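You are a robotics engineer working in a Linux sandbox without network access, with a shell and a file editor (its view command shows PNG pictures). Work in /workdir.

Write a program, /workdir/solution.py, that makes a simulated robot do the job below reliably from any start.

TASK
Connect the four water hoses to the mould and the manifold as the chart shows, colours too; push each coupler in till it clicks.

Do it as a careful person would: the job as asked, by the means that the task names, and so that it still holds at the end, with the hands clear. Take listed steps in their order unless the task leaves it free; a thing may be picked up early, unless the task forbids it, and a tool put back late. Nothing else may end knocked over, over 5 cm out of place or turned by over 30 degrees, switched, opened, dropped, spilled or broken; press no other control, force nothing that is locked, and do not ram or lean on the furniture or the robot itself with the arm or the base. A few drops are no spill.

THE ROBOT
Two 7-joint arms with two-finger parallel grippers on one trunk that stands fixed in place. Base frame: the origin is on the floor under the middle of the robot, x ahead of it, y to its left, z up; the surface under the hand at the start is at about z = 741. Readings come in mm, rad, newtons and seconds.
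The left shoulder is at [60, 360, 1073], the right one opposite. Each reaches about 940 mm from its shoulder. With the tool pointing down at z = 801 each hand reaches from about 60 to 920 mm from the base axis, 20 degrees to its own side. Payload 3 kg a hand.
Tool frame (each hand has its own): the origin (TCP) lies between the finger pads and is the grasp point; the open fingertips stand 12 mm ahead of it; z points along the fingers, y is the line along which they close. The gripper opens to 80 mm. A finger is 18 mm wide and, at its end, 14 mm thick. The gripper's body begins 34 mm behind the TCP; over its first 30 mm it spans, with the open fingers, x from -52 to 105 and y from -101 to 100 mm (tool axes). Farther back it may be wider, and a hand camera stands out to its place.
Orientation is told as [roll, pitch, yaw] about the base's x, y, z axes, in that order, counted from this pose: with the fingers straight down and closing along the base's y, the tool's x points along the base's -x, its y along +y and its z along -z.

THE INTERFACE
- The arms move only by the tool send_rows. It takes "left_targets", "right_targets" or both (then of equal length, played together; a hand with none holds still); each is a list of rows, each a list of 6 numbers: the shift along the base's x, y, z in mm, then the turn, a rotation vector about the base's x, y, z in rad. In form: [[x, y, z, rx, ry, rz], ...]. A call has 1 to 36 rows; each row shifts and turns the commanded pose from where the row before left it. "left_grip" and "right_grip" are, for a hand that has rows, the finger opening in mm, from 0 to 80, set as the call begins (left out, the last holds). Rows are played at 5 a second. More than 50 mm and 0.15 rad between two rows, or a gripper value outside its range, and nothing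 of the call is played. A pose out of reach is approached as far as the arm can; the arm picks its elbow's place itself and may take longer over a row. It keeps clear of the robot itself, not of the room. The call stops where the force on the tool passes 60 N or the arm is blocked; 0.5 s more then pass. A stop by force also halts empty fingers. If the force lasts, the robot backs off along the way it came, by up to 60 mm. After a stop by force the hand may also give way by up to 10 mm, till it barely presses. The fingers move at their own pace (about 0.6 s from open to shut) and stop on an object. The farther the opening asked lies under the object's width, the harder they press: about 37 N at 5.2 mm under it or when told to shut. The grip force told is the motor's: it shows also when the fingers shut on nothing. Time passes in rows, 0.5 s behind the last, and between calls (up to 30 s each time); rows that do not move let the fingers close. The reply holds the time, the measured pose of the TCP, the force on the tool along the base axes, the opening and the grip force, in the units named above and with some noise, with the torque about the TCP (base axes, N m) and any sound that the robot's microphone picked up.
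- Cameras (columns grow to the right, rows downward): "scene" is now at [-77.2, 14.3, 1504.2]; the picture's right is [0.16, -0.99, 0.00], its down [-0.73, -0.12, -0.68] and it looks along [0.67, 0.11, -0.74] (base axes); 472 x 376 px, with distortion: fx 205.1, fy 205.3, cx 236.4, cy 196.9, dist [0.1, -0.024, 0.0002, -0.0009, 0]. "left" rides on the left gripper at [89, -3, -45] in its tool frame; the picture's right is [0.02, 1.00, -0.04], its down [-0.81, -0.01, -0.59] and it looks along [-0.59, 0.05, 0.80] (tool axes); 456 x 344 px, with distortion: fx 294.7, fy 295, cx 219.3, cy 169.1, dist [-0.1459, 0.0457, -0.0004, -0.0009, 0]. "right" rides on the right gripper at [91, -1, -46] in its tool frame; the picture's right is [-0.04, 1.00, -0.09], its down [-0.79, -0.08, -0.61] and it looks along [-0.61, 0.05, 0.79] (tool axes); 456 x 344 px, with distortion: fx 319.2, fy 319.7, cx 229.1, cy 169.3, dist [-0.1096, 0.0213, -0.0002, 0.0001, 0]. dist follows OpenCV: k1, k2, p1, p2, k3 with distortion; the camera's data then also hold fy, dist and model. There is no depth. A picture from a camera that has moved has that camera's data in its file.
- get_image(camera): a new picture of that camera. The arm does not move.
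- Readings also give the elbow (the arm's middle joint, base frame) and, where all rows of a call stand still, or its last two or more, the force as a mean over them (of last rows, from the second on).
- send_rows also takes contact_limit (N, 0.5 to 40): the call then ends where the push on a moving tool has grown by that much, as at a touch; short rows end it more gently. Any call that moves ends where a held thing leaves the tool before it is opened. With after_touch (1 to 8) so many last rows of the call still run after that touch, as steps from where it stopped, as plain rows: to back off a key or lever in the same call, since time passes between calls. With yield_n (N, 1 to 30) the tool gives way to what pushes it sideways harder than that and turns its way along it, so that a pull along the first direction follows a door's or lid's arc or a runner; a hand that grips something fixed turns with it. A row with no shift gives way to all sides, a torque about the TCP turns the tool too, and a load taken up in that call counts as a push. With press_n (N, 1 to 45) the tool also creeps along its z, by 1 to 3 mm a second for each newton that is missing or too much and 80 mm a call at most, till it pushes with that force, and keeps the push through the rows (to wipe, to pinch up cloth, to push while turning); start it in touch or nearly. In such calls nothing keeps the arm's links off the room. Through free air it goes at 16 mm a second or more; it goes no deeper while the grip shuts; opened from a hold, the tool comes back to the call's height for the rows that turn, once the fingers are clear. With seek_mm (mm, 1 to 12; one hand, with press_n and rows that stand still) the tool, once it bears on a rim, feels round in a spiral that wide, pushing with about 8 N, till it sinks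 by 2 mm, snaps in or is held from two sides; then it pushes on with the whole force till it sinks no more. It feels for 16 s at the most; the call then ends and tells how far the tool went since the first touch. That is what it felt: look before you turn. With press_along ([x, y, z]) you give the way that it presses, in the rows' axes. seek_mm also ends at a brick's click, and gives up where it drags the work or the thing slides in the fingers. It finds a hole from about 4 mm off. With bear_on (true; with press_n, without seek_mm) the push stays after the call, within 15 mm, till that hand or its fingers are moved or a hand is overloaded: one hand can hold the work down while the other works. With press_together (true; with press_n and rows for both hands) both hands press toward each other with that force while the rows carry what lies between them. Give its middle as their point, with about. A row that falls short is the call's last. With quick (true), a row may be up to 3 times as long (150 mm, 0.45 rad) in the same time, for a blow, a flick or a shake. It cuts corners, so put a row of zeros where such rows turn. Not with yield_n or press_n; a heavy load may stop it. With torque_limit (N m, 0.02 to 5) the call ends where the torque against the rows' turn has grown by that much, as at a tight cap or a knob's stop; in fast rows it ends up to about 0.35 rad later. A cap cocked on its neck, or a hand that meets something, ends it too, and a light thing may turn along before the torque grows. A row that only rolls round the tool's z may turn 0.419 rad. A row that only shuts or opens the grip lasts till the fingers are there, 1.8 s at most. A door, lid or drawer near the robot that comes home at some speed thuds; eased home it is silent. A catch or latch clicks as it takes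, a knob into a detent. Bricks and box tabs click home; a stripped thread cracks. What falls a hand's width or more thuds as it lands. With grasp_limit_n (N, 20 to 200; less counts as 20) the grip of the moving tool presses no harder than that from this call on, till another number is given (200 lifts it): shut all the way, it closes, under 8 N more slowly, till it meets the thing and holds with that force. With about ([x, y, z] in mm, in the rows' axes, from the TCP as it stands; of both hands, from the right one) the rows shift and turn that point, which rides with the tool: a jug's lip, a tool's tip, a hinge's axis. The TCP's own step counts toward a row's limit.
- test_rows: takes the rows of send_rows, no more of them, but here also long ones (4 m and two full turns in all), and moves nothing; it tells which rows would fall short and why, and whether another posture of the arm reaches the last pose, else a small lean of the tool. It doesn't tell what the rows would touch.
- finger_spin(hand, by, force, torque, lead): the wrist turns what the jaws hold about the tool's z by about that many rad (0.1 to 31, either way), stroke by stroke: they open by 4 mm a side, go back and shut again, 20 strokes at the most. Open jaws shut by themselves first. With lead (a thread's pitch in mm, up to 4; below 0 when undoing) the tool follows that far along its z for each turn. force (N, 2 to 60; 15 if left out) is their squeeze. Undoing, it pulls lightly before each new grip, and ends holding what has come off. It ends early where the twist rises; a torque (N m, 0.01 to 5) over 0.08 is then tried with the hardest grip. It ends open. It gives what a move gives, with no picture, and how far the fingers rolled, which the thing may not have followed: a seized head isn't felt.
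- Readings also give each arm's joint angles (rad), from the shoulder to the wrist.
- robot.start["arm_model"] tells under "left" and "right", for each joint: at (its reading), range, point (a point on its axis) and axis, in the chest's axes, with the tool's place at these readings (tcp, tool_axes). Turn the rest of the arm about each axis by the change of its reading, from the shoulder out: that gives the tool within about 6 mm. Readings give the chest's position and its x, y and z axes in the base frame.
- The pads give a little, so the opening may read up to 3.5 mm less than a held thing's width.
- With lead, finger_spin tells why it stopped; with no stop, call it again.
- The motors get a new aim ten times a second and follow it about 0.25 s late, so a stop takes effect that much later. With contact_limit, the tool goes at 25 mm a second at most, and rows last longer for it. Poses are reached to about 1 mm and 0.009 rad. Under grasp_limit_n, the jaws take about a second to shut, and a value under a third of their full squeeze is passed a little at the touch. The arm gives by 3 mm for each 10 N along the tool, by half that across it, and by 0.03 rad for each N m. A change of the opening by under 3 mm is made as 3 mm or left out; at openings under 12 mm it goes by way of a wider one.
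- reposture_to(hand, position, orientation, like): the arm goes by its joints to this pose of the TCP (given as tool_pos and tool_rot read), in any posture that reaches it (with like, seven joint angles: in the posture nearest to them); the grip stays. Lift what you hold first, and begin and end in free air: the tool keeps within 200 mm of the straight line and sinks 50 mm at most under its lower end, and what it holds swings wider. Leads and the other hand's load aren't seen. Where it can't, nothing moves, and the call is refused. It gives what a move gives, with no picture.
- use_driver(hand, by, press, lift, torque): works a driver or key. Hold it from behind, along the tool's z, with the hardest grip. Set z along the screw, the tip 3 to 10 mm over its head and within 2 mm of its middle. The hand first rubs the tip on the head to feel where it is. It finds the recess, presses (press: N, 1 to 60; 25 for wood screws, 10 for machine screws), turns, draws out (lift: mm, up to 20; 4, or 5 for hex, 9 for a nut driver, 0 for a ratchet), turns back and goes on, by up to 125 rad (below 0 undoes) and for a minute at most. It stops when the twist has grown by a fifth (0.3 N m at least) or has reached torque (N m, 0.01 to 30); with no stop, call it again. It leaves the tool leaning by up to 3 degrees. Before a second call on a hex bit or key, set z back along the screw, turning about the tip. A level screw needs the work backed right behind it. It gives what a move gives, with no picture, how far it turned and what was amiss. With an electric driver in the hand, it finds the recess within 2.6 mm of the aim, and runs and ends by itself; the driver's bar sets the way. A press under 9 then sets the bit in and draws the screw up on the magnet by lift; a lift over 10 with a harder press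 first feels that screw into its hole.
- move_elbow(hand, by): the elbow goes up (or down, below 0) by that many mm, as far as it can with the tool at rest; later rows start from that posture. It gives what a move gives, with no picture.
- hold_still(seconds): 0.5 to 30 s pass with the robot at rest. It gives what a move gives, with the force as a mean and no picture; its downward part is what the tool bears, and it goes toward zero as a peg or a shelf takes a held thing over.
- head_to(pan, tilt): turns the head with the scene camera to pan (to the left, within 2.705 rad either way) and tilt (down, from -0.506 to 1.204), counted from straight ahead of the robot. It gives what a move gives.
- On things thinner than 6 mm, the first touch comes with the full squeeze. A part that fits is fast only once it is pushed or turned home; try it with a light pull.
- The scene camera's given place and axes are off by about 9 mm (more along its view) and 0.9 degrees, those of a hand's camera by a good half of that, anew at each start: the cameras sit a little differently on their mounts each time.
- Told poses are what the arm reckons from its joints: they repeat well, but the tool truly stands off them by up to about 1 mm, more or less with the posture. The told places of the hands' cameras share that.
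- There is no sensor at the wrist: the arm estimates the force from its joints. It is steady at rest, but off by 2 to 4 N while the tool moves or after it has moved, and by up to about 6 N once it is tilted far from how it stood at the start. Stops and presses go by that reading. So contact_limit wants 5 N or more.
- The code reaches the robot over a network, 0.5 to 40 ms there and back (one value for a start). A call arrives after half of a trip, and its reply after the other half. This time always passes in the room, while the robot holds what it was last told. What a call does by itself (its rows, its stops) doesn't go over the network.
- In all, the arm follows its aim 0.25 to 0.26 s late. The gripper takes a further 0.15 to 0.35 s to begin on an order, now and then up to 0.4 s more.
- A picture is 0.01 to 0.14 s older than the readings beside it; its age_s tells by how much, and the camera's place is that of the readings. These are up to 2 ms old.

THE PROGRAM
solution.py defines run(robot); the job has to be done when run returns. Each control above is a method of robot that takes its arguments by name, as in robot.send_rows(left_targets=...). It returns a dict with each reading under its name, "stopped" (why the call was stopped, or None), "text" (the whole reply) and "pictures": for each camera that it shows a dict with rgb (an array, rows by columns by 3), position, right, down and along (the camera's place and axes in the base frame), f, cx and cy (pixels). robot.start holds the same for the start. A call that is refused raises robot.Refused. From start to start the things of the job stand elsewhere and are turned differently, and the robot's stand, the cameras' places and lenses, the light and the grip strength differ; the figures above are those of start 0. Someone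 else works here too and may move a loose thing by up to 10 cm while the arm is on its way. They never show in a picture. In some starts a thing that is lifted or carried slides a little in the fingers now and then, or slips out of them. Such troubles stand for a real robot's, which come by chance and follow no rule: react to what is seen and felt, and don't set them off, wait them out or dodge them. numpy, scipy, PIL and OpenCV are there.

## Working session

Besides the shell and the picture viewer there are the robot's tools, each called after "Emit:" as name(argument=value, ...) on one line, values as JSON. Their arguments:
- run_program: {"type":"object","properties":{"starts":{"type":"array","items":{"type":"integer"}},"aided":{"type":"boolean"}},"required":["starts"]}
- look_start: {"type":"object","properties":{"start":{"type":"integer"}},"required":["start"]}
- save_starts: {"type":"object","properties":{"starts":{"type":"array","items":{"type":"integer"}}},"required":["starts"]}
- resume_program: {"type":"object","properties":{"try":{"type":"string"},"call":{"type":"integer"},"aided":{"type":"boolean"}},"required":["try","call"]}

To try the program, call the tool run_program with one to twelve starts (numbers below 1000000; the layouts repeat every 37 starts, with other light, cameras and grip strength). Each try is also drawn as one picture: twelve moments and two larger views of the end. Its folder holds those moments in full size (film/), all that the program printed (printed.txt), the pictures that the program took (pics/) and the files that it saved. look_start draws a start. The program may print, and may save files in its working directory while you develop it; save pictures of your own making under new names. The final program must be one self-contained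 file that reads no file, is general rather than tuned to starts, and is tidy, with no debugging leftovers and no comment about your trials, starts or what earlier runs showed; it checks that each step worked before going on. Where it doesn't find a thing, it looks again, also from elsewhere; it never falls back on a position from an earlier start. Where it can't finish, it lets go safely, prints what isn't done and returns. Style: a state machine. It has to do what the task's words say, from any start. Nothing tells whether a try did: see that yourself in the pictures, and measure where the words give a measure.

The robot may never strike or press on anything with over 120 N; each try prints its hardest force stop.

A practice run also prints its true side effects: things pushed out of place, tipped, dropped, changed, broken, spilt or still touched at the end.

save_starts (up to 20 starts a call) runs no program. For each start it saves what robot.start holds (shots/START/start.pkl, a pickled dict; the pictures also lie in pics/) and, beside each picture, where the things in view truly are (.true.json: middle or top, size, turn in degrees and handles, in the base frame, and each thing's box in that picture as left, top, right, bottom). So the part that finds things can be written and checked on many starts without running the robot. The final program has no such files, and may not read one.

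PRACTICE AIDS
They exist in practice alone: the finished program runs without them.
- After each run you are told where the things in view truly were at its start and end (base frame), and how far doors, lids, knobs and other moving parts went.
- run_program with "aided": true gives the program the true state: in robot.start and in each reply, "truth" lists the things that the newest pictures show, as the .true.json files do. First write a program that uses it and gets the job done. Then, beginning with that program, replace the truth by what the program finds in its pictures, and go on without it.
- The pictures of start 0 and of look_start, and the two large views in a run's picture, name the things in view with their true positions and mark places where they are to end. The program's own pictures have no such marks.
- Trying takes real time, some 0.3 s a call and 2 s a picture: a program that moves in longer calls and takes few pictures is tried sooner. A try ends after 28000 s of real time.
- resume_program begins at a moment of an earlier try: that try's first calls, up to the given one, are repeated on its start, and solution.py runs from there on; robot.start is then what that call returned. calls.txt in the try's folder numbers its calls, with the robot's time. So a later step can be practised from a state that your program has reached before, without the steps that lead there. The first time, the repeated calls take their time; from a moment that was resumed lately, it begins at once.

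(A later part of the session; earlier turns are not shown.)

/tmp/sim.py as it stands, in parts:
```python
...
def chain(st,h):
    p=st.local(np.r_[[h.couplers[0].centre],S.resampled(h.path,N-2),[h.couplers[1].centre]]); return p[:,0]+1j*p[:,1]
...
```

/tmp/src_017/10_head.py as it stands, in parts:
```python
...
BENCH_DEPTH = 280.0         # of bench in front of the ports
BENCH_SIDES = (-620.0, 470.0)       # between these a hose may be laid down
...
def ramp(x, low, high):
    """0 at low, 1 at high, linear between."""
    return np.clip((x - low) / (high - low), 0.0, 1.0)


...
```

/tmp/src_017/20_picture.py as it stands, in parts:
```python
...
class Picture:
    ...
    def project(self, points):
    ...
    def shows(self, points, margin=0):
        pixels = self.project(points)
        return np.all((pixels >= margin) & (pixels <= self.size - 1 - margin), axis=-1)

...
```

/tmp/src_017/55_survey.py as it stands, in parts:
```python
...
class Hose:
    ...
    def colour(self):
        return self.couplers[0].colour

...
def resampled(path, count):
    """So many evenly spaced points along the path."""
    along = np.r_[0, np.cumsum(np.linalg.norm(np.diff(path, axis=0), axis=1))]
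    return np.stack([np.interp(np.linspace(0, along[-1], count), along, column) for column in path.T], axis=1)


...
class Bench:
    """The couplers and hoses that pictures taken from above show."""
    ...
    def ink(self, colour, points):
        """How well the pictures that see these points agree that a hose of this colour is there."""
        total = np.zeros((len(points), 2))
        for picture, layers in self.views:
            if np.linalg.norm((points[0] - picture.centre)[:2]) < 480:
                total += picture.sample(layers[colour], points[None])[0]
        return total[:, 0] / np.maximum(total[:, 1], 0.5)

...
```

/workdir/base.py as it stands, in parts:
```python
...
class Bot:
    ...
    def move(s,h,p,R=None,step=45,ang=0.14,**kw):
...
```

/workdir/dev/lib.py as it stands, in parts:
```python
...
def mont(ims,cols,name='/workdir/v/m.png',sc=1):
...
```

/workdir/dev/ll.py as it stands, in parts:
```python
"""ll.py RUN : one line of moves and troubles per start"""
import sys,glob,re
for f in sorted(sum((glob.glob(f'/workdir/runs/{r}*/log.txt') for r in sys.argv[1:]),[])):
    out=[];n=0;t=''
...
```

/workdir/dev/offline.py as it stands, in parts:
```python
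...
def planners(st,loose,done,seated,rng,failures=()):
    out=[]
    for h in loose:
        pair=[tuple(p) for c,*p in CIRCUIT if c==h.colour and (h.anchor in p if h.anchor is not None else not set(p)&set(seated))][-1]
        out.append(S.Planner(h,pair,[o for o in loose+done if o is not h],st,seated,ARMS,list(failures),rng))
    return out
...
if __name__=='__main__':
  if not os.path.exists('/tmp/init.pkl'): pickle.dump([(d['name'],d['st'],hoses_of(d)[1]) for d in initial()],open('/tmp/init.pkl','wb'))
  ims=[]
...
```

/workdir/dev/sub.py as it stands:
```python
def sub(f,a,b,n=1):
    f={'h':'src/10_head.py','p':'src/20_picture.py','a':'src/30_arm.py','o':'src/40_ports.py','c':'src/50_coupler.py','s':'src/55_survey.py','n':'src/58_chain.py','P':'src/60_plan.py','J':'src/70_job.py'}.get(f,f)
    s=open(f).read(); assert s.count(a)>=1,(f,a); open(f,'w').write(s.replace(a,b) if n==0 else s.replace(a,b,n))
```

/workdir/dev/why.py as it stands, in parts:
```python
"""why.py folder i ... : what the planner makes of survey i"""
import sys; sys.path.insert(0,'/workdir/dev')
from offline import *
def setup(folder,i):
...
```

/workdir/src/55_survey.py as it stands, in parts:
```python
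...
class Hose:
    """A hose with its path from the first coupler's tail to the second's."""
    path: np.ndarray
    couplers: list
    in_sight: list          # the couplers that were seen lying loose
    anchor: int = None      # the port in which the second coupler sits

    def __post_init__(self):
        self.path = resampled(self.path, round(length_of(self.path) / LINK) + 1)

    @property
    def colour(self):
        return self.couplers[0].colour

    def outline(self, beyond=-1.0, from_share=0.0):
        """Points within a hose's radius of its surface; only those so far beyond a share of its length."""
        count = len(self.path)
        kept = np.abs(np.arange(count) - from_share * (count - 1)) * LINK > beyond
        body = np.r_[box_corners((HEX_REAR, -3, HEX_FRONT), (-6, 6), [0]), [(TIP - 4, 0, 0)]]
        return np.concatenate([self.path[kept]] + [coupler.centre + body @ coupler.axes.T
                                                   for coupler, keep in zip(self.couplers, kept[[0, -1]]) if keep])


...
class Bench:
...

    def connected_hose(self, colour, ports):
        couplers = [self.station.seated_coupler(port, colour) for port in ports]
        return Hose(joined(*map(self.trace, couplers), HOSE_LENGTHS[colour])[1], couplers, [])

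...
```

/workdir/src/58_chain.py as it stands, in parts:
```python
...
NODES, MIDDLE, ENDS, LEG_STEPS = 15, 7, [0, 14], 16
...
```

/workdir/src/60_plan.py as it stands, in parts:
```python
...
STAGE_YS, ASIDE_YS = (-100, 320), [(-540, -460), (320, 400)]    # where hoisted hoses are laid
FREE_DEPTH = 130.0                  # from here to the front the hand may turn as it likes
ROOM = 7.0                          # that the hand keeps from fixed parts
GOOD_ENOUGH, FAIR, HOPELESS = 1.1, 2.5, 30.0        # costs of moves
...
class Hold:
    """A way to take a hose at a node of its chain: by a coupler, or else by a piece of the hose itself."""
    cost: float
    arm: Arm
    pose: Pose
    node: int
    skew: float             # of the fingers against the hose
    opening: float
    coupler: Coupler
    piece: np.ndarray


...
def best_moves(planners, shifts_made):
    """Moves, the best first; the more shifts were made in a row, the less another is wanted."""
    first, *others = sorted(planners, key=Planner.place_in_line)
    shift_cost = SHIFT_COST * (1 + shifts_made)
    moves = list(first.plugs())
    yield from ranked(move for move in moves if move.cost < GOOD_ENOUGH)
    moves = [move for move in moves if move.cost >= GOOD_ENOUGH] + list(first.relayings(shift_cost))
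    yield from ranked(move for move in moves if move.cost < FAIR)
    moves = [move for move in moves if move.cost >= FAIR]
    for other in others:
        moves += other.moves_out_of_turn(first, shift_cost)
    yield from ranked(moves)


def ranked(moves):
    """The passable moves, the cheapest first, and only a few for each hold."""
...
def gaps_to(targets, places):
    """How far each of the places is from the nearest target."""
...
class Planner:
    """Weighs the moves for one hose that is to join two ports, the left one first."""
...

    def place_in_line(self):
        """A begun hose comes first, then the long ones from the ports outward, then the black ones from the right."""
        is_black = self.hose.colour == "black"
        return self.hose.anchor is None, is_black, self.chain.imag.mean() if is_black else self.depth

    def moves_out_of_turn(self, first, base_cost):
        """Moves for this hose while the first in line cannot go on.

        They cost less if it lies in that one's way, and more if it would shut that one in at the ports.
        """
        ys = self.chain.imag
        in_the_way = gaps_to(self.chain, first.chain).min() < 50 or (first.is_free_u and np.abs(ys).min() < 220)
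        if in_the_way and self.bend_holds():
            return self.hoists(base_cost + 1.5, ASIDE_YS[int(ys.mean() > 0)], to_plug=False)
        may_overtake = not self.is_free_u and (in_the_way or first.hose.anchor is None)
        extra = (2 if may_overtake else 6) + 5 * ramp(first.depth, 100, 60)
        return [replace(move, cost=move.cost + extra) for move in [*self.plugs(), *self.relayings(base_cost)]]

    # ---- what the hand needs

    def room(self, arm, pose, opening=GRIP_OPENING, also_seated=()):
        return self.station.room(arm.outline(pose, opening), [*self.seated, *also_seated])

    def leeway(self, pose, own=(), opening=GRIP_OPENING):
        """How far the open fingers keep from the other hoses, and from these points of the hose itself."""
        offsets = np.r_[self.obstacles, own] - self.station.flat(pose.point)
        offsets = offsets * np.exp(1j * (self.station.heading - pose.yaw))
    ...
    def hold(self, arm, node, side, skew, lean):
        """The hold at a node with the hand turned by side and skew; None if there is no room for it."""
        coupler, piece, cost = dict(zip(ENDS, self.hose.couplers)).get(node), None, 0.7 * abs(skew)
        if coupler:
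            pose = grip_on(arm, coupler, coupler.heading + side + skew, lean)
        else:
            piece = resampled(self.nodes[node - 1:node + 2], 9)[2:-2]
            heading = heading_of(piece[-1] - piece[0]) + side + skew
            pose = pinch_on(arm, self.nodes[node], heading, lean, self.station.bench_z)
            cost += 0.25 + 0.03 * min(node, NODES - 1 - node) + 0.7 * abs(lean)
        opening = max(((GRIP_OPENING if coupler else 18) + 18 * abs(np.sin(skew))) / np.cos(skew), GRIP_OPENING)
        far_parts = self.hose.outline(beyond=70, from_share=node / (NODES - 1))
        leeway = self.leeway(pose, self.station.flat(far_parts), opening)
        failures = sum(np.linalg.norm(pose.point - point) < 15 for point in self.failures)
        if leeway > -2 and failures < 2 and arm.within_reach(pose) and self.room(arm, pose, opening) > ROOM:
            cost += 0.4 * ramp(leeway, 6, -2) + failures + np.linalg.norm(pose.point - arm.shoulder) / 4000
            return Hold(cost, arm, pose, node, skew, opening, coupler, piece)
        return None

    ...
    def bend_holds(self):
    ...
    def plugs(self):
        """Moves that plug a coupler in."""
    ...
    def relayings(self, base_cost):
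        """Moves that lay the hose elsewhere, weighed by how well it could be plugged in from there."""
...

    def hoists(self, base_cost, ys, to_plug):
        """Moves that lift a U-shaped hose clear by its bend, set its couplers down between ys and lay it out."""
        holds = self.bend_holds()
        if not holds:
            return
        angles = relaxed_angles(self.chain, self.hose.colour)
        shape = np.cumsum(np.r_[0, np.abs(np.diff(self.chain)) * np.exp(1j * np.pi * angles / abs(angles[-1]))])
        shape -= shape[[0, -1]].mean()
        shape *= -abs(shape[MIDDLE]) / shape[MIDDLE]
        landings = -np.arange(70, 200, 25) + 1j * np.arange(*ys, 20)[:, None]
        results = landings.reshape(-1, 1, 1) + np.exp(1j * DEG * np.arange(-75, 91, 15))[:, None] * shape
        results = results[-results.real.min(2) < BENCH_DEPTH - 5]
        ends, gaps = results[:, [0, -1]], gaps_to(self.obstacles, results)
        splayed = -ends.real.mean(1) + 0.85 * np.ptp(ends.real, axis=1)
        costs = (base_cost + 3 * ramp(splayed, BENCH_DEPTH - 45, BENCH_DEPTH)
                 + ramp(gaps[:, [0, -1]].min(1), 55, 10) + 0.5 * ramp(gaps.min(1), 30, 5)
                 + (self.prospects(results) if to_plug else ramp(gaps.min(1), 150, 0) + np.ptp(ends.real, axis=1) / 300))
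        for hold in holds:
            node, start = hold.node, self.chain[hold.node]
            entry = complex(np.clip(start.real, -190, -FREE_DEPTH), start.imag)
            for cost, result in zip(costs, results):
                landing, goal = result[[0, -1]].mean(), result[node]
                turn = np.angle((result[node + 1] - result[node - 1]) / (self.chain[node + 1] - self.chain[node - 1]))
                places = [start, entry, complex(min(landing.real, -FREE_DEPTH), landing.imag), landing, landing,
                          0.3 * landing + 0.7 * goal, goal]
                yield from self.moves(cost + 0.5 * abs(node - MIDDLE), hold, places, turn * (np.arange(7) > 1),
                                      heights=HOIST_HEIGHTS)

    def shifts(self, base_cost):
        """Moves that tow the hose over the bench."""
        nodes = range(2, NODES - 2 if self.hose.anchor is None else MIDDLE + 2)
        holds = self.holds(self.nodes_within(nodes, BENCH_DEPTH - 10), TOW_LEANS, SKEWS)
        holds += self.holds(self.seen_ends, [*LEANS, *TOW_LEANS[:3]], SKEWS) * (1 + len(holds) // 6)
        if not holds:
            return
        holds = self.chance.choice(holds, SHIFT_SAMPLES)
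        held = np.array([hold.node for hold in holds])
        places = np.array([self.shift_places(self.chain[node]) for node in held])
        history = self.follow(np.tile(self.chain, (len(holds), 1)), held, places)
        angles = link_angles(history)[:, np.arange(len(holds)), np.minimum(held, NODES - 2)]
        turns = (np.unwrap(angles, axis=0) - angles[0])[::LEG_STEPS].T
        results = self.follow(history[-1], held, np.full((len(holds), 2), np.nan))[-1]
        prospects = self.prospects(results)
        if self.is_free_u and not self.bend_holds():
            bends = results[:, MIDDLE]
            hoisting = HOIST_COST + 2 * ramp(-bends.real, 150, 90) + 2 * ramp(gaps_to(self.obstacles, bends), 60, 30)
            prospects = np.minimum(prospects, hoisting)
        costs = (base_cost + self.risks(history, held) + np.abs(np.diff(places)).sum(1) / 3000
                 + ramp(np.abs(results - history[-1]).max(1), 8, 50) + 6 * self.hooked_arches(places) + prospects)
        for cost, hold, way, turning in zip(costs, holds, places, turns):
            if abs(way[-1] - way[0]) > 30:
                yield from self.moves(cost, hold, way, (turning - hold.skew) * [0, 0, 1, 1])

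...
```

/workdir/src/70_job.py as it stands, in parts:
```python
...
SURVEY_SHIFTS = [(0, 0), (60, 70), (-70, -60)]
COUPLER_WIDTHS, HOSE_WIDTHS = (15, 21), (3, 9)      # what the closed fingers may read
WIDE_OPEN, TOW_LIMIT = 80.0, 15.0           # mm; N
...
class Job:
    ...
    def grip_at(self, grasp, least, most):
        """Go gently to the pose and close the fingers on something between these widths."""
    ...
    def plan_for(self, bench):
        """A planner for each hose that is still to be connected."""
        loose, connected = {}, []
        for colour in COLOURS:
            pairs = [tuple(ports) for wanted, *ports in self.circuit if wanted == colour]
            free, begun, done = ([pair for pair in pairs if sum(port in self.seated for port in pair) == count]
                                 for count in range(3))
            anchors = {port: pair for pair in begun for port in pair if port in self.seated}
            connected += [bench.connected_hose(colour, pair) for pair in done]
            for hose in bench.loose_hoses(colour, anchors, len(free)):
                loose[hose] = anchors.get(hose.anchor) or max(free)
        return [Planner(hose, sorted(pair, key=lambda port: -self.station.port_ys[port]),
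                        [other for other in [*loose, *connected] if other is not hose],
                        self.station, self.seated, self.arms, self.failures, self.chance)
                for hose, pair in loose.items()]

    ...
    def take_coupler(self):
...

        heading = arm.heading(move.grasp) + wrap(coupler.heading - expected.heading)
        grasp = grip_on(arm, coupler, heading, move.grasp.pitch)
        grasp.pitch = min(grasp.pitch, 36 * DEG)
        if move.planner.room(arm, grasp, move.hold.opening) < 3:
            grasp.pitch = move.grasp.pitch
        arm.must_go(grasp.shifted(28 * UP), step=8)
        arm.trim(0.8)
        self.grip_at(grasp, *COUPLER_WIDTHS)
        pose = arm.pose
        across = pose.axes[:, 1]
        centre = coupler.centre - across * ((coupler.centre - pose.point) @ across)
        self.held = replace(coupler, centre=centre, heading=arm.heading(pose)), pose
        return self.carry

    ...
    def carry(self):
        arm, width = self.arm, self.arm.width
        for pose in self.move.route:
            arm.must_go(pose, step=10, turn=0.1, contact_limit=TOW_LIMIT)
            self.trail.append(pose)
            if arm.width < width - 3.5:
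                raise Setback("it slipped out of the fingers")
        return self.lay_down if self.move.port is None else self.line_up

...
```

Emit:
run_program(starts=[60,57,56,16,44,55,43,37,52,49])

```text
start 60: the program ran to its end; ended at 1290 s after 654 calls; force stops 0; side effects: none; picture: runs/020_start60/film.png
truly, at the start (base frame, mm): blue water hose middle [703.0, 128.0, 739.0]; blue hose coupler middle [706.0, 348.0, 742.0], turned 6.0 degrees; blue hose coupler middle [612.0, -65.0, 742.0], turned 132.0 degrees; red water hose middle [611.0, 111.0, 745.0]; red hose coupler middle [518.0, 309.0, 743.0], turned 44.0 degrees; red hose coupler middle [640.0, -108.0, 744.0], turned 174.0 degrees; black water hose middle [529.0, 296.0, 739.0]; black hose coupler middle [624.0, 349.0, 742.0], turned -85.0 degrees; black hose coupler middle [643.0, 312.0, 742.0], turned -61.0 degrees; black water hose middle [537.0, -247.0, 739.0]; black hose coupler middle [656.0, -185.0, 742.0], turned -85.0 degrees; black hose coupler middle [633.0, -334.0, 742.0], turned -107.0 degrees
truly, at the end (base frame, mm): blue water hose middle [609.0, 57.0, 768.0]; blue hose coupler middle [710.0, 178.0, 786.0], turned -87.0 degrees; blue hose coupler middle [722.0, -54.0, 786.0], turned -87.0 degrees; red water hose middle [610.0, -24.0, 762.0]; red hose coupler middle [715.0, 82.0, 786.0], turned -87.0 degrees; red hose coupler middle [725.0, -120.0, 786.0], turned -87.0 degrees; black water hose middle [596.0, 268.0, 774.0]; black hose coupler middle [703.0, 322.0, 786.0], turned -87.0 degrees; black hose coupler middle [708.0, 226.0, 786.0], turned -87.0 degrees; black water hose middle [603.0, 196.0, 772.0]; black hose coupler middle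 [706.0, 274.0, 786.0], turned -87.0 degrees; black hose coupler middle [713.0, 130.0, 786.0], turned -87.0 degrees
All four hoses are connected.

start 57: the program ran to its end; ended at 1936 s after 951 calls; force stops 0; side effects: none; picture: runs/020_start57/film.png
truly, at the start (base frame, mm): blue water hose middle [518.0, -12.0, 746.0]; blue hose coupler middle [446.0, 195.0, 749.0], turned 7.0 degrees; blue hose coupler middle [627.0, -205.0, 749.0], turned -158.0 degrees; red water hose middle [537.0, 38.0, 750.0]; red hose coupler middle [616.0, 241.0, 750.0], turned -6.0 degrees; red hose coupler middle [509.0, -172.0, 749.0], turned -166.0 degrees; black water hose middle [584.0, 114.0, 749.0]; black hose coupler middle [681.0, 171.0, 749.0], turned -80.0 degrees; black hose coupler middle [704.0, 103.0, 749.0], turned -76.0 degrees; black water hose middle [647.0, -410.0, 746.0]; black hose coupler middle [754.0, -353.0, 749.0], turned -85.0 degrees; black hose coupler middle [762.0, -464.0, 749.0], turned -97.0 degrees
truly, at the end (base frame, mm): blue water hose middle [615.0, -132.0, 771.0]; blue hose coupler middle [717.0, -9.0, 793.0], turned -88.0 degrees; blue hose coupler middle [726.0, -242.0, 793.0], turned -88.0 degrees; red water hose middle [613.0, -211.0, 774.0]; red hose coupler middle [721.0, -105.0, 793.0], turned -88.0 degrees; red hose coupler middle [729.0, -308.0, 793.0], turned -88.0 degrees; black water hose middle [604.0, 82.0, 780.0]; black hose coupler middle [712.0, 135.0, 793.0], turned -88.0 degrees; black hose coupler middle [716.0, 39.0, 793.0], turned -88.0 degrees; black water hose middle [610.0, 10.0, 778.0]; black hose coupler middle [714.0, 87.0, 793.0], turned -88.0 degrees; black hose coupler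 middle [719.0, -57.0, 793.0], turned -88.0 degrees
Setback: the fingers closed to 32.1 mm
Setback: the fingers closed to 31.9 mm
Setback: the fingers did not get down beside it
All four hoses are connected.

start 56: the program ran to its end; ended at 1037 s after 580 calls; force stops 0; side effects: none; picture: runs/020_start56/film.png
truly, at the start (base frame, mm): blue water hose middle [395.0, 159.0, 736.0]; blue hose coupler middle [489.0, 356.0, 740.0], turned -38.0 degrees; blue hose coupler middle [381.0, -59.0, 740.0], turned -175.0 degrees; red water hose middle [488.0, 59.0, 736.0]; red hose coupler middle [499.0, 280.0, 740.0], turned -9.0 degrees; red hose coupler middle [527.0, -160.0, 740.0], turned -166.0 degrees; black water hose middle [635.0, 363.0, 736.0]; black hose coupler middle [709.0, 448.0, 740.0], turned -61.0 degrees; black hose coupler middle [734.0, 412.0, 740.0], turned -39.0 degrees; black water hose middle [411.0, -343.0, 736.0]; black hose coupler middle [423.0, -227.0, 740.0], turned -26.0 degrees; black hose coupler middle [495.0, -258.0, 740.0], turned -27.0 degrees
truly, at the end (base frame, mm): blue water hose middle [478.0, 0.0, 765.0]; blue hose coupler middle [588.0, 114.0, 783.0], turned -91.0 degrees; blue hose coupler middle [583.0, -119.0, 783.0], turned -91.0 degrees; red water hose middle [473.0, -81.0, 760.0]; red hose coupler middle [586.0, 18.0, 783.0], turned -91.0 degrees; red hose coupler middle [582.0, -185.0, 783.0], turned -91.0 degrees; black water hose middle [481.0, 212.0, 772.0]; black hose coupler middle [591.0, 258.0, 783.0], turned -91.0 degrees; black hose coupler middle [589.0, 162.0, 783.0], turned -91.0 degrees; black water hose middle [482.0, 140.0, 770.0]; black hose coupler middle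 [590.0, 210.0, 783.0], turned -91.0 degrees; black hose coupler middle [587.0, 66.0, 783.0], turned -91.0 degrees
Setback: the fingers closed to 32.2 mm
All four hoses are connected.

start 16: the program ran to its end; ended at 1022 s after 559 calls; force stops 0; side effects: none; picture: runs/020_start16/film.png
truly, at the start (base frame, mm): blue water hose middle [425.0, 57.0, 753.0]; blue hose coupler middle [469.0, 258.0, 756.0], turned -28.0 degrees; blue hose coupler middle [529.0, -112.0, 756.0], turned -123.0 degrees; red water hose middle [380.0, 54.0, 753.0]; red hose coupler middle [443.0, 260.0, 756.0], turned -29.0 degrees; red hose coupler middle [409.0, -160.0, 756.0], turned -163.0 degrees; black water hose middle [637.0, 409.0, 753.0]; black hose coupler middle [756.0, 423.0, 756.0], turned -111.0 degrees; black hose coupler middle [719.0, 306.0, 756.0], turned -124.0 degrees; black water hose middle [550.0, -359.0, 753.0]; black hose coupler middle [623.0, -264.0, 756.0], turned -64.0 degrees; black hose coupler middle [677.0, -362.0, 756.0], turned -69.0 degrees
truly, at the end (base frame, mm): blue water hose middle [501.0, -14.0, 779.0]; blue hose coupler middle [616.0, 95.0, 800.0], turned -94.0 degrees; blue hose coupler middle [599.0, -137.0, 800.0], turned -94.0 degrees; red water hose middle [490.0, -94.0, 782.0]; red hose coupler middle [609.0, 0.0, 800.0], turned -94.0 degrees; red hose coupler middle [595.0, -203.0, 800.0], turned -94.0 degrees; black water hose middle [513.0, 198.0, 787.0]; black hose coupler middle [625.0, 239.0, 800.0], turned -94.0 degrees; black hose coupler middle [619.0, 143.0, 800.0], turned -94.0 degrees; black water hose middle [511.0, 127.0, 785.0]; black hose coupler middle [622.0, 191.0, 800.0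], turned -94.0 degrees; black hose coupler middle [612.0, 48.0, 800.0], turned -94.0 degrees
All four hoses are connected.

start 44: the program ran to its end; ended at 1210 s after 627 calls; force stops 0; side effects: none; picture: runs/020_start44/film.png
truly, at the start (base frame, mm): blue water hose middle [735.0, 147.0, 751.0]; blue hose coupler middle [712.0, 365.0, 753.0], turned 24.0 degrees; blue hose coupler middle [682.0, -65.0, 753.0], turned 151.0 degrees; red water hose middle [499.0, 108.0, 748.0]; red hose coupler middle [538.0, 322.0, 753.0], turned -19.0 degrees; red hose coupler middle [551.0, -101.0, 753.0], turned -153.0 degrees; black water hose middle [700.0, 344.0, 749.0]; black hose coupler middle [800.0, 411.0, 753.0], turned -79.0 degrees; black hose coupler middle [818.0, 322.0, 753.0], turned -79.0 degrees; black water hose middle [733.0, -274.0, 749.0]; black hose coupler middle [857.0, -289.0, 753.0], turned -117.0 degrees; black hose coupler middle [802.0, -367.0, 753.0], turned -119.0 degrees
truly, at the end (base frame, mm): blue water hose middle [662.0, -19.0, 775.0]; blue hose coupler middle [772.0, 95.0, 796.0], turned -91.0 degrees; blue hose coupler middle [766.0, -138.0, 796.0], turned -91.0 degrees; red water hose middle [654.0, -100.0, 779.0]; red hose coupler middle [769.0, -1.0, 796.0], turned -91.0 degrees; red hose coupler middle [764.0, -204.0, 796.0], turned -91.0 degrees; black water hose middle [664.0, 193.0, 784.0]; black hose coupler middle [775.0, 239.0, 796.0], turned -91.0 degrees; black hose coupler middle [773.0, 143.0, 796.0], turned -91.0 degrees; black water hose middle [666.0, 121.0, 781.0]; black hose coupler middle [774.0, 191.0, 796.0], turned -91.0 degrees; black hose coupler middle [770.0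, 47.0, 796.0], turned -91.0 degrees
All four hoses are connected.

start 55: the program ran to its end; ended at 962 s after 528 calls; force stops 0; side effects: none; picture: runs/020_start55/film.png
truly, at the start (base frame, mm): blue water hose middle [564.0, -154.0, 736.0]; blue hose coupler middle [631.0, 50.0, 740.0], turned -30.0 degrees; blue hose coupler middle [594.0, -367.0, 740.0], turned -163.0 degrees; red water hose middle [633.0, -282.0, 736.0]; red hose coupler middle [678.0, -63.0, 740.0], turned -6.0 degrees; red hose coupler middle [543.0, -483.0, 740.0], turned 141.0 degrees; black water hose middle [613.0, 221.0, 737.0]; black hose coupler middle [724.0, 209.0, 740.0], turned -121.0 degrees; black hose coupler middle [710.0, 162.0, 740.0], turned -97.0 degrees; black water hose middle [657.0, -463.0, 737.0]; black hose coupler middle [774.0, -532.0, 740.0], turned -137.0 degrees; black hose coupler middle [643.0, -575.0, 740.0], turned -158.0 degrees
truly, at the end (base frame, mm): blue water hose middle [600.0, -191.0, 763.0]; blue hose coupler middle [719.0, -87.0, 783.0], turned -96.0 degrees; blue hose coupler middle [694.0, -319.0, 783.0], turned -96.0 degrees; red water hose middle [586.0, -272.0, 766.0]; red hose coupler middle [709.0, -183.0, 783.0], turned -96.0 degrees; red hose coupler middle [687.0, -385.0, 783.0], turned -96.0 degrees; black water hose middle [620.0, 19.0, 771.0]; black hose coupler middle [734.0, 56.0, 783.0], turned -96.0 degrees; black hose coupler middle [724.0, -40.0, 783.0], turned -96.0 degrees; black water hose middle [620.0, -53.0, 770.0]; black hose coupler middle [729.0, 8.0, 783.0], turned -96.0 degrees; black hose coupler middle [714.0, -135.0, 783.0], turned -96.0 degrees
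Setback: the coupler is not where it was
All four hoses are connected.

start 43: the program ran to its end; ended at 1206 s after 608 calls; force stops 0; side effects: none; picture: runs/020_start43/film.png
truly, at the start (base frame, mm): blue water hose middle [449.0, -61.0, 747.0]; blue hose coupler middle [466.0, 154.0, 751.0], turned -19.0 degrees; blue hose coupler middle [521.0, -266.0, 751.0], turned -152.0 degrees; red water hose middle [533.0, 89.0, 747.0]; red hose coupler middle [583.0, 306.0, 751.0], turned -16.0 degrees; red hose coupler middle [527.0, -133.0, 751.0], turned -175.0 degrees; black water hose middle [566.0, 276.0, 757.0]; black hose coupler middle [662.0, 361.0, 751.0], turned -69.0 degrees; black hose coupler middle [682.0, 243.0, 751.0], turned -77.0 degrees; black water hose middle [455.0, -440.0, 747.0]; black hose coupler middle [552.0, -381.0, 751.0], turned -79.0 degrees; black hose coupler middle [564.0, -422.0, 751.0], turned -61.0 degrees
truly, at the end (base frame, mm): blue water hose middle [486.0, -64.0, 776.0]; blue hose coupler middle [605.0, 40.0, 794.0], turned -96.0 degrees; blue hose coupler middle [582.0, -192.0, 794.0], turned -96.0 degrees; red water hose middle [475.0, -143.0, 771.0]; red hose coupler middle [596.0, -55.0, 794.0], turned -96.0 degrees; red hose coupler middle [575.0, -257.0, 794.0], turned -96.0 degrees; black water hose middle [506.0, 149.0, 790.0]; black hose coupler middle [620.0, 184.0, 794.0], turned -96.0 degrees; black hose coupler middle [610.0, 88.0, 794.0], turned -96.0 degrees; black water hose middle [501.0, 74.0, 782.0]; black hose coupler middle [615.0, 136.0, 794.0], turned -96.0 degrees; black hose coupler middle [600.0, -7.0, 794.0], turned -96.0 degrees
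Setback: the hose is not where it was
All four hoses are connected.

start 37: the program ran to its end; ended at 1156 s after 603 calls; force stops 0; side effects: none; picture: runs/020_start37/film.png
truly, at the start (base frame, mm): blue water hose middle [627.0, 68.0, 746.0]; blue hose coupler middle [595.0, 289.0, 749.0], turned 7.0 degrees; blue hose coupler middle [683.0, -149.0, 749.0], turned -164.0 degrees; red water hose middle [623.0, -71.0, 752.0]; red hose coupler middle [649.0, 149.0, 749.0], turned 7.0 degrees; red hose coupler middle [566.0, -288.0, 750.0], turned 165.0 degrees; black water hose middle [605.0, 401.0, 746.0]; black hose coupler middle [704.0, 461.0, 749.0], turned -82.0 degrees; black hose coupler middle [717.0, 402.0, 749.0], turned -64.0 degrees; black water hose middle [531.0, -273.0, 746.0]; black hose coupler middle [649.0, -255.0, 749.0], turned -103.0 degrees; black hose coupler middle [628.0, -343.0, 749.0], turned -103.0 degrees
truly, at the end (base frame, mm): blue water hose middle [579.0, 7.0, 775.0]; blue hose coupler middle [687.0, 123.0, 793.0], turned -90.0 degrees; blue hose coupler middle [686.0, -110.0, 793.0], turned -90.0 degrees; red water hose middle [575.0, -74.0, 772.0]; red hose coupler middle [687.0, 27.0, 793.0], turned -90.0 degrees; red hose coupler middle [686.0, -176.0, 793.0], turned -90.0 degrees; black water hose middle [577.0, 219.0, 781.0]; black hose coupler middle [687.0, 267.0, 793.0], turned -90.0 degrees; black hose coupler middle [687.0, 171.0, 793.0], turned -90.0 degrees; black water hose middle [580.0, 147.0, 779.0]; black hose coupler middle [687.0, 219.0, 793.0], turned -90.0 degrees; black hose coupler middle [687.0, 75.0, 793.0], turned -90.0 degrees
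All four hoses are connected.

start 52: the program ran to its end; ended at 1462 s after 776 calls; force stops 0; side effects: none; picture: runs/020_start52/film.png
truly, at the start (base frame, mm): blue water hose middle [467.0, 27.0, 751.0]; blue hose coupler middle [519.0, 231.0, 751.0], turned -31.0 degrees; blue hose coupler middle [507.0, -187.0, 750.0], turned -168.0 degrees; red water hose middle [474.0, -102.0, 747.0]; red hose coupler middle [515.0, 118.0, 750.0], turned -9.0 degrees; red hose coupler middle [460.0, -324.0, 750.0], turned 178.0 degrees; black water hose middle [507.0, 239.0, 747.0]; black hose coupler middle [609.0, 302.0, 750.0], turned -81.0 degrees; black hose coupler middle [624.0, 214.0, 750.0], turned -79.0 degrees; black water hose middle [437.0, -423.0, 747.0]; black hose coupler middle [561.0, -415.0, 750.0], turned -104.0 degrees; black hose coupler middle [523.0, -501.0, 750.0], turned -109.0 degrees
truly, at the end (base frame, mm): blue water hose middle [469.0, -138.0, 777.0]; blue hose coupler middle [584.0, -28.0, 794.0], turned -94.0 degrees; blue hose coupler middle [569.0, -260.0, 794.0], turned -94.0 degrees; red water hose middle [460.0, -217.0, 773.0]; red hose coupler middle [578.0, -123.0, 794.0], turned -94.0 degrees; red hose coupler middle [565.0, -326.0, 794.0], turned -94.0 degrees; black water hose middle [481.0, 74.0, 782.0]; black hose coupler middle [593.0, 116.0, 794.0], turned -94.0 degrees; black hose coupler middle [587.0, 20.0, 794.0], turned -94.0 degrees; black water hose middle [479.0, 3.0, 780.0]; black hose coupler middle [590.0, 68.0, 794.0], turned -94.0 degrees; black hose coupler middle [581.0, -75.0, 794.0], turned -94.0 degrees
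Setback: the fingers closed to 32.3 mm
Setback: the right hand did not arrive (stopped in row 5 (right hand):
All four hoses are connected.

start 49: the program ran to its end; ended at 1001 s after 548 calls; force stops 0; side effects: none; picture: runs/020_start49/film.png
truly, at the start (base frame, mm): blue water hose middle [505.0, 18.0, 741.0]; blue hose coupler middle [574.0, 226.0, 745.0], turned -31.0 degrees; blue hose coupler middle [508.0, -202.0, 745.0], turned -173.0 degrees; red water hose middle [527.0, 70.0, 744.0]; red hose coupler middle [415.0, 262.0, 745.0], turned 40.0 degrees; red hose coupler middle [613.0, -137.0, 745.0], turned -161.0 degrees; black water hose middle [577.0, 306.0, 741.0]; black hose coupler middle [630.0, 409.0, 745.0], turned -50.0 degrees; black hose coupler middle [690.0, 351.0, 745.0], turned -49.0 degrees; black water hose middle [591.0, -298.0, 741.0]; black hose coupler middle [711.0, -237.0, 745.0], turned -86.0 degrees; black hose coupler middle [678.0, -408.0, 745.0], turned -123.0 degrees
truly, at the end (base frame, mm): blue water hose middle [545.0, -18.0, 768.0]; blue hose coupler middle [642.0, 108.0, 788.0], turned -85.0 degrees; blue hose coupler middle [662.0, -124.0, 788.0], turned -85.0 degrees; red water hose middle [547.0, -99.0, 771.0]; red hose coupler middle [650.0, 12.0, 788.0], turned -85.0 degrees; red hose coupler middle [668.0, -190.0, 788.0], turned -85.0 degrees; black water hose middle [524.0, 193.0, 776.0]; black hose coupler middle [629.0, 251.0, 788.0], turned -85.0 degrees; black hose coupler middle [637.0, 155.0, 788.0], turned -85.0 degrees; black water hose middle [533.0, 122.0, 774.0]; black hose coupler middle [633.0, 203.0, 788.0], turned -85.0 degrees; black hose coupler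 middle [646.0, 60.0, 788.0], turned -85.0 degrees
All four hoses are connected.
```

```bash
cd /workdir && cp solution.py /tmp/sol_020.py && rm -rf /tmp/src_020 && cp -r src /tmp/src_020 && python dev/ll.py 020 && python dev/mv.py 020_start57 0 1 2 3 4 5 6 7 8 9 10 11
```

```text
020_start16 #0Rblu~0 #1Rblu>S #2Lblu>4 PUSH_AT_COLLAR #3Rred>R #4Lred>6 #5Rbla^7 #6Lbla>5 #7Lbla>2 #8Lbla^7 #9Lbla>3 #10Lbla>1 END moves 11 setbacks 0 seated 8
020_start37 #0Rblu~6:2.8/50 #1Rred>R #2Lred>6 #3Rblu~11 #4Rblu>S #5Lblu>4 #6Rbla^7 #7Lbla>5 #8Lbla>2 #9Lbla^7 #10Lbla>3 #11Lbla>1 END moves 12 setbacks 0 seated 8
020_start43 #0Lbla^7:2.8 #1Lred>6:1.6 #2Rred>R #3Lblu>4 #4Rblu>S #5Rbla^7 #6Lbla>5 #7Lbla>2 #8Lbla^7 ![424 take_hose the hose is not where it was') [-222.5  522.8] #9Lbla~14 #10Lbla~14 #11Lbla>3 #12Lbla>1 END moves 13 setbacks 1 seated 8
020_start44 #0Lblu~0 #1Rblu>S #2Lblu>4 #3Lred~14 #4Rred>R #5Lred~2 #6Lred>6 #7Lbla^7:2.5 #8Rbla^7:1.9 #9Lbla>5 #10Lbla>2 #11Lbla>3 #12Lbla>1 END moves 13 setbacks 0 seated 8
020_start49 #0Lred~0:1.9/25 #1Rblu>S #2Lblu>4 #3Lred>6 #4Rred>R #5Rbla^7:1.7 #6Lbla>5 #7Lbla>2 #8Lbla^7 #9Lbla>3 #10Lbla>1 END moves 11 setbacks 0 seated 8
020_start52 #0Lred~14:1.9/50 ![81 take_coupler the fingers closed to 32.3 mm') [-90.1 111.7  1] #1Lred~10:2.1/25 #2Rred>R #3Rred~8:4.8 #4Lblu~2:3.9 #5Lred>6 #6Lblu>4 #7Lblu~2:2.4/25 #8Rblu>S TEST: TEST: TEST: #9Rbla^7 #10Rbla>5 ![510 carry (the held thing left the tool; the commanded po] #11Lbla~14 #12Lbla>5 #13Lbla>2 #14Lbla^7 #15Lbla>3 #16Lbla>1 END moves 17 setbacks 2 seated 8
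020_start55 #0Rred~14:2.4 #1Rblu>4 #2Rblu>S #3Rred~0:1.7/50 ![204 take_coupler the coupler is not where it was') [ -73.7 -192.] #4Rred>R:2.2 #5Rred>6 #6Rbla^6:2.0 #7Rbla>5 #8Lbla>2 #9Lbla>3 #10Lbla>1 END moves 11 setbacks 1 seated 8
020_start56 #0Rred~0:2.1/50 ![76 take_coupler the fingers closed to 32.2 mm') [ -67.4 -294.] #1Rred~2:2.3/25 #2Rred>R #3Lred>6 #4Rblu>S #5Lblu>4 TEST: TEST: TEST: #6Rbla^8:1.7 #7Rbla>5 #8Lbla>2 #9Lbla^6:1.7 #10Lbla>3 #11Lbla>1 END moves 12 setbacks 1 seated 8
020_start57 #0Rred>R:1.9 #1Rred~0:2.1/50 ![143 take_coupler the fingers closed to 32.1 mm') [-140.6    3.9] #2Rbla^7:2.5 #3Lred~0:3.2/50 ![245 take_coupler the fingers closed to 31.9 mm') [-139.7    5.8] #4Rred~4:2.7 ![289 take_hose the fingers did not get down beside it') [-126.] #5Rblu~14:4.1 #6Lblu>4:3.2 #7Rred~0/25 #8Rblu~2:1.6/25 !THUD@472 #9Rblu>S:2.7 #10Rbla^8:4.6 #11Lred~5:4.5/50 #12Rred>6:1.6 #13Rbla^7 #14Lbla^7:2.9 #15Rbla^7:2.1 #16Lbla>5 #17Lbla>2 #18Lbla>3 #19Lbla>1 END moves 20 setbacks 3 seated 8
020_start60 #0Lblu~14:5.0 #1Rblu>S:4.2 #2Rblu~2 #3Lblu>4 #4Lbla^7:2.6 #5Lred~0:1.9/50 #6Rred>R #7Lred~0 #8Lred>6 #9Lbla^7 #10Lbla>5 #11Lbla>2 #12Lbla>3 #13Lbla>1 END moves 14 setbacks 0 seated 8
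```

View /workdir/v/m.png

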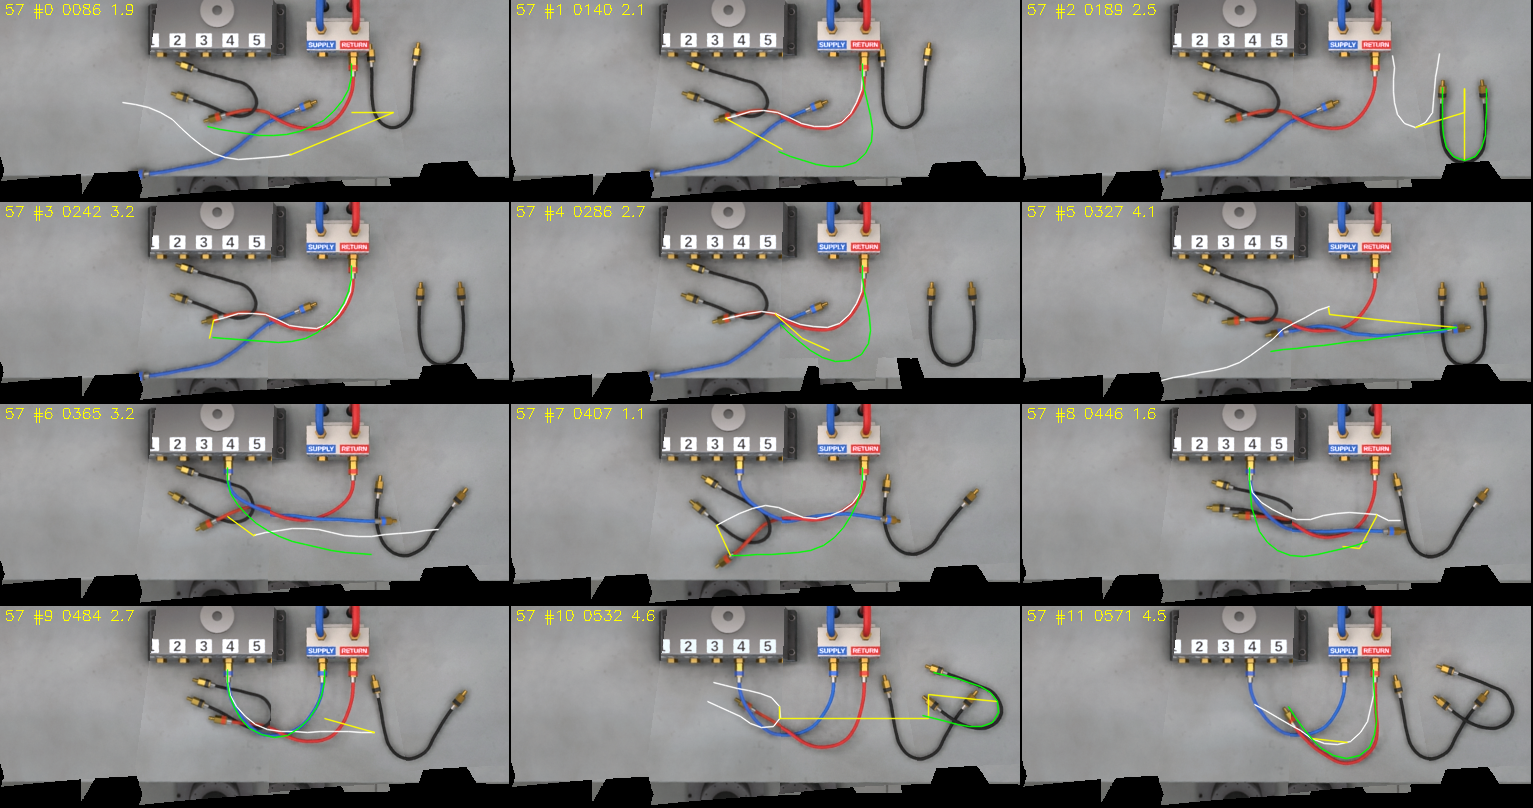

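```bash
cd /workdir && python dev/mv.py 020_start52 1 2 3 4 5 6 020_start43 0 7 9 020_start55 0 2 4; grep -B3 -A1 RAISED runs/020_start43/log.txt runs/020_start55/log.txt -h | cut -c1-220; ls runs/020_start55/pics | head -80 | tr '\n' ' ' | cut -c1-300
```

```text
    ease -0.02 0.19 0.16 -0.34
421 choose t=852 cpu22 left black node 7 anchor None port None cost 1.3 lean 0 skew 0 route [-209  496]@206 [-190  496]@206 [-170  160]@210 [-170  160]@210 [-170  160]@210 [-223  251]@210 [-245  290]@210
    hose [-209.4  496.1    5.5] None
424 take_hose RAISED Setback('the hose is not where it was') [-222.5  522.8  138.5]
431 recover t=859 cpu0 
--
188 survey t=322 cpu2 3:0.1/0.91 6:-1.1/0.83
    ease 0.48 0.44 0.49 0.42
201 choose t=342 cpu8 right red node 0 anchor None port None cost 1.7 lean 33 skew 50 route [ -74 -192]@-41 [-130 -188]@-41 [-158  -68]@-87 [-186   52]@-84
204 take_coupler RAISED Setback('the coupler is not where it was') [ -73.7 -192.9  125.9]
208 recover t=350 cpu0 
000_left.json 000_left.png 000_right.json 000_right.png 000_scene.json 000_scene.png 004_left.json 004_left.png 008_left.json 008_left.png 011_left.json 011_left.png 015_left.json 015_left.png 018_left.json 018_left.png 022_left.json 022_left.png 025_left.json 025_left.png 029_left.json 029_left.png
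```

View /workdir/v/m.png

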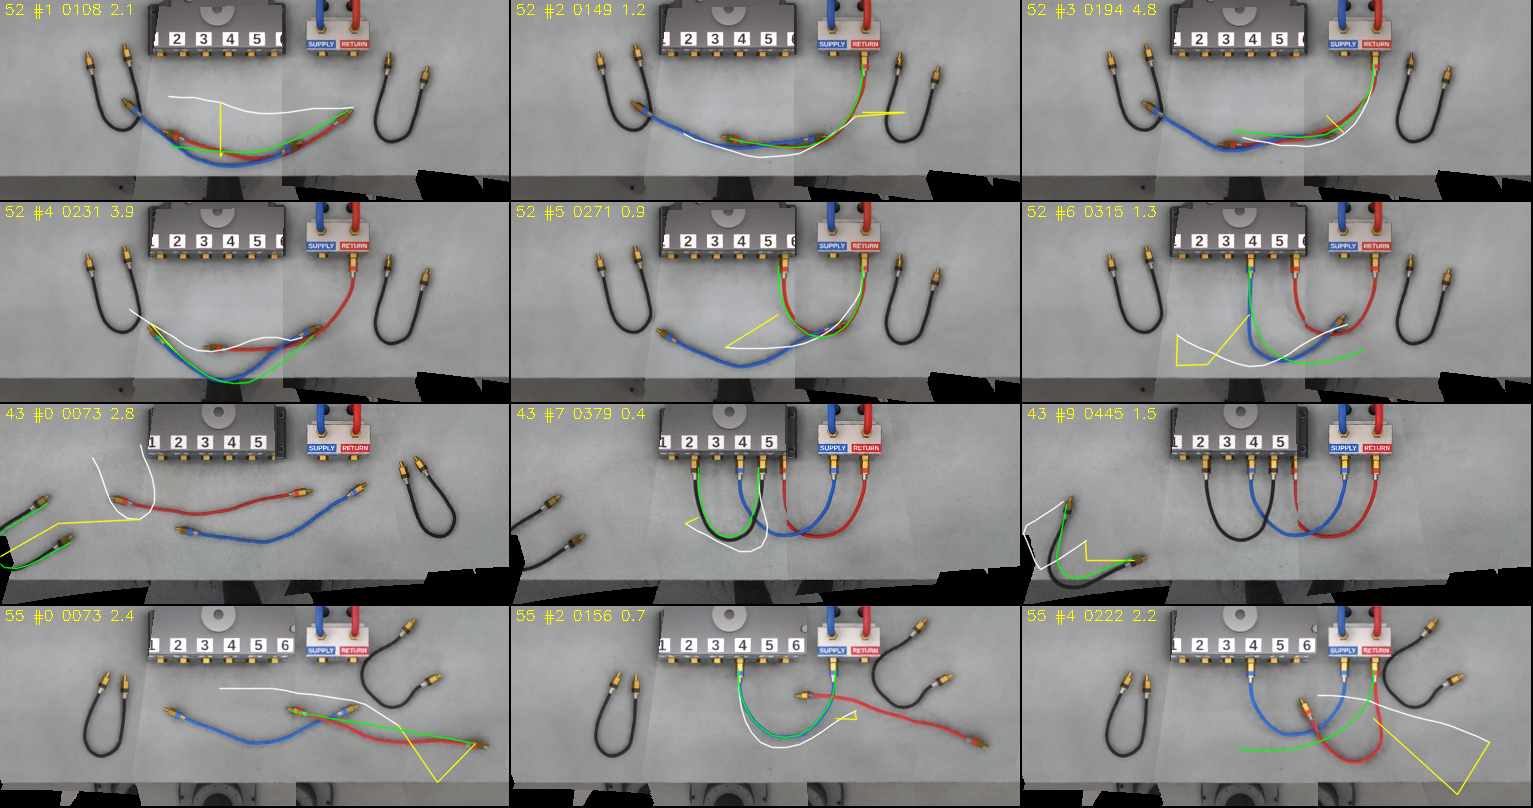

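```bash
cd /workdir && python - <<'E'
import sys; sys.path.insert(0,'dev')
from sub import sub
def between(f,a,b,new):
    s=open(f).read(); i=s.index(a); j=s.index(b,i); open(f,'w').write(s[:i]+new+s[j:])
P='src/60_plan.py'; J='src/70_job.py'
sub('s','''    anchor: int = None      # the port in which the second coupler sits
''','''    anchor: int = None      # the port in which the second coupler sits
    burdens: list = None    # the loose hoses that lie on it
''')
sub('s','''    def connected_hose(''','''    def lies_under(self, hose, other):
        """Whether the two hoses cross, and the first shows less there than the other."""
        paths = resampled(hose.path, 200), resampled(other.path, 200)
        gaps = np.linalg.norm((paths[0][:, None] - paths[1])[..., :2], axis=2)
        return gaps.min() < 3 and (self.ink(hose.colour, paths[0][gaps.min(1) < 8]).min()
                                   < self.ink(other.colour, paths[1][gaps.min(0) < 8]).min())

    def connected_hose(''')
sub('J','''        return [Planner(hose, sorted(''','''        for hose in loose:
            hose.burdens = [other for other in loose if bench.lies_under(hose, other)]
        return [Planner(hose, sorted(''')
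sub('P','''    moves = list(first.plugs())
''','''    for other in others:
        if other.hose in first.hose.burdens:
            yield from ranked(move for move in other.hoists_aside(shift_cost) if move.cost < FAIR)
    moves = list(first.plugs())
''')
between(P,'    def place_in_line','    # ---- what the hand needs','''    def place_in_line(self):
        """First a begun hose, then the long ones from the top or from the ports out, then the black from the right."""
        if self.hose.colour == "black":
            return self.hose.anchor is None, 2, self.chain.imag.mean()
        is_below = any(other.colour != "black" for other in self.hose.burdens)
        return self.hose.anchor is None, int(is_below and self.depth > CRAMPED_DEPTH), self.depth

    def moves_out_of_turn(self, first, base_cost):
        """Moves for this hose while the first in line cannot go on.

        They cost less if it lies in that one's way, and more if it would shut that one in at the ports.
        """
        loose_part = first.chain if first.hose.anchor is None else first.chain[:MIDDLE]
        in_the_way = (gaps_to(self.chain, loose_part).min() < 50
                      or (first.is_free_u and np.abs(self.chain.imag).min() < 220))
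        if in_the_way and self.bend_holds():
            return self.hoists_aside(base_cost + 1.5)
        may_overtake = not self.is_free_u and (in_the_way or first.hose.anchor is None)
        extra = (2 if may_overtake else 6) + 5 * ramp(first.depth - CRAMPED_DEPTH, 20, -20)
        return [replace(move, cost=move.cost + extra) for move in [*self.plugs(), *self.relayings(base_cost)]]

''')
sub('P','''ROOM = 7.0 ''','''CRAMPED_DEPTH = 80.0                # a hose nearer to the ports must not be shut in
ROOM = 7.0 ''')
sub('P','''    def hoists(self,''','''    def hoists_aside(self, base_cost):
        return self.hoists(base_cost, ASIDE_YS[int(self.chain.imag.mean() > -150)], to_plug=False)

    def hoists(self,''')
sub('P','''        results = results[-results.real.min(2) < BENCH_DEPTH - 5]
''','''        on_bench = (results.real > 5 - BENCH_DEPTH) & (results.imag > BENCH_SIDES[0]) & (results.imag < BENCH_SIDES[1])
        results = results[on_bench.all(2)]
''')
sub('P','''self.moves(cost, hold, way, (turning - hold.skew) * [0, 0, 1, 1])''','''self.moves(cost, hold, way, (turning - hold.kink) * [0, 0, 1, 1])''')
sub('P','''    skew: float             # of the fingers against the hose
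''','''    kink: float             # that the fingers put into the hose
''')
sub('P','Hold(cost, arm, pose, node, skew, opening,','Hold(cost, arm, pose, node, 0.0 if coupler else skew, opening,')
sub('J','COUPLER_WIDTHS, HOSE_WIDTHS = (15, 21), (3, 9)      #','COUPLER_WIDTHS, ASKEW_WIDTHS, HOSE_WIDTHS = (15, 21), (15, 36), (3, 9)      #')
sub('J','''        self.grip_at(grasp, *COUPLER_WIDTHS)
        pose = arm.pose''','''        self.grip_at(grasp, *(ASKEW_WIDTHS if move.port is None else COUPLER_WIDTHS))
        pose = arm.pose''')
sub('J','''            if arm.width < width - 3.5:''','''            if arm.width < min(width - 3.5, COUPLER_WIDTHS[0]):''')
sub('dev/offline.py',"    for h in loose:\n        pair","    for h in loose:\n        h.burdens=[o for o in h.burdens or () if o in loose]\n        pair")
E
./build.sh; cat > /tmp/q.py <<'E'
import sys; sys.path.insert(0,'/workdir/dev')
from why import *
init={}; ims=[]
lu=S.Bench.lies_under
def l2(self,hose,other):
    paths = S.resampled(hose.path, 200), S.resampled(other.path, 200)
    gaps = np.linalg.norm((paths[0][:, None] - paths[1])[..., :2], axis=2)
    r=lu(self,hose,other)
    if r:
        a,b=self.ink(hose.colour, paths[0][gaps.min(1) < 8]).min(),self.ink(other.colour, paths[1][gaps.min(0) < 8]).min()
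        pt=paths[0][gaps.min(1).argmin()]; p=min((v[0] for v in self.views if v[0].shows(pt,10)),key=lambda p:np.linalg.norm(p.centre-pt))
        im=cv2.resize(cv2.getRectSubPix(bgr(p,False),(50,50),tuple(map(float,p.project(pt)))),None,fx=2.4,fy=2.4,interpolation=cv2.INTER_CUBIC)
        cv2.putText(im,f'{n} top {other.colour[:3]}',(2,12),0,.45,(0,255,255),1); cv2.putText(im,f'{a:.2f} {b:.2f}',(2,114),0,.45,(0,255,255),1); ims.append(im)
    return r
S.Bench.lies_under=l2
for f in sorted(glob.glob('/workdir/runs/01[4-7]_start*')+glob.glob('/workdir/runs/020_start*')):
    n=f.split('start')[1]
    if n in init: continue
    d,J,Ps=setup(f.split('/')[-1],0); init[n]=(n,d['st'],[P.hose for P in Ps])
pickle.dump(list(init.values()),open('/tmp/init.pkl','wb'))
mont(ims,10)
E
python /tmp/q.py
```

```text
(no output)
```

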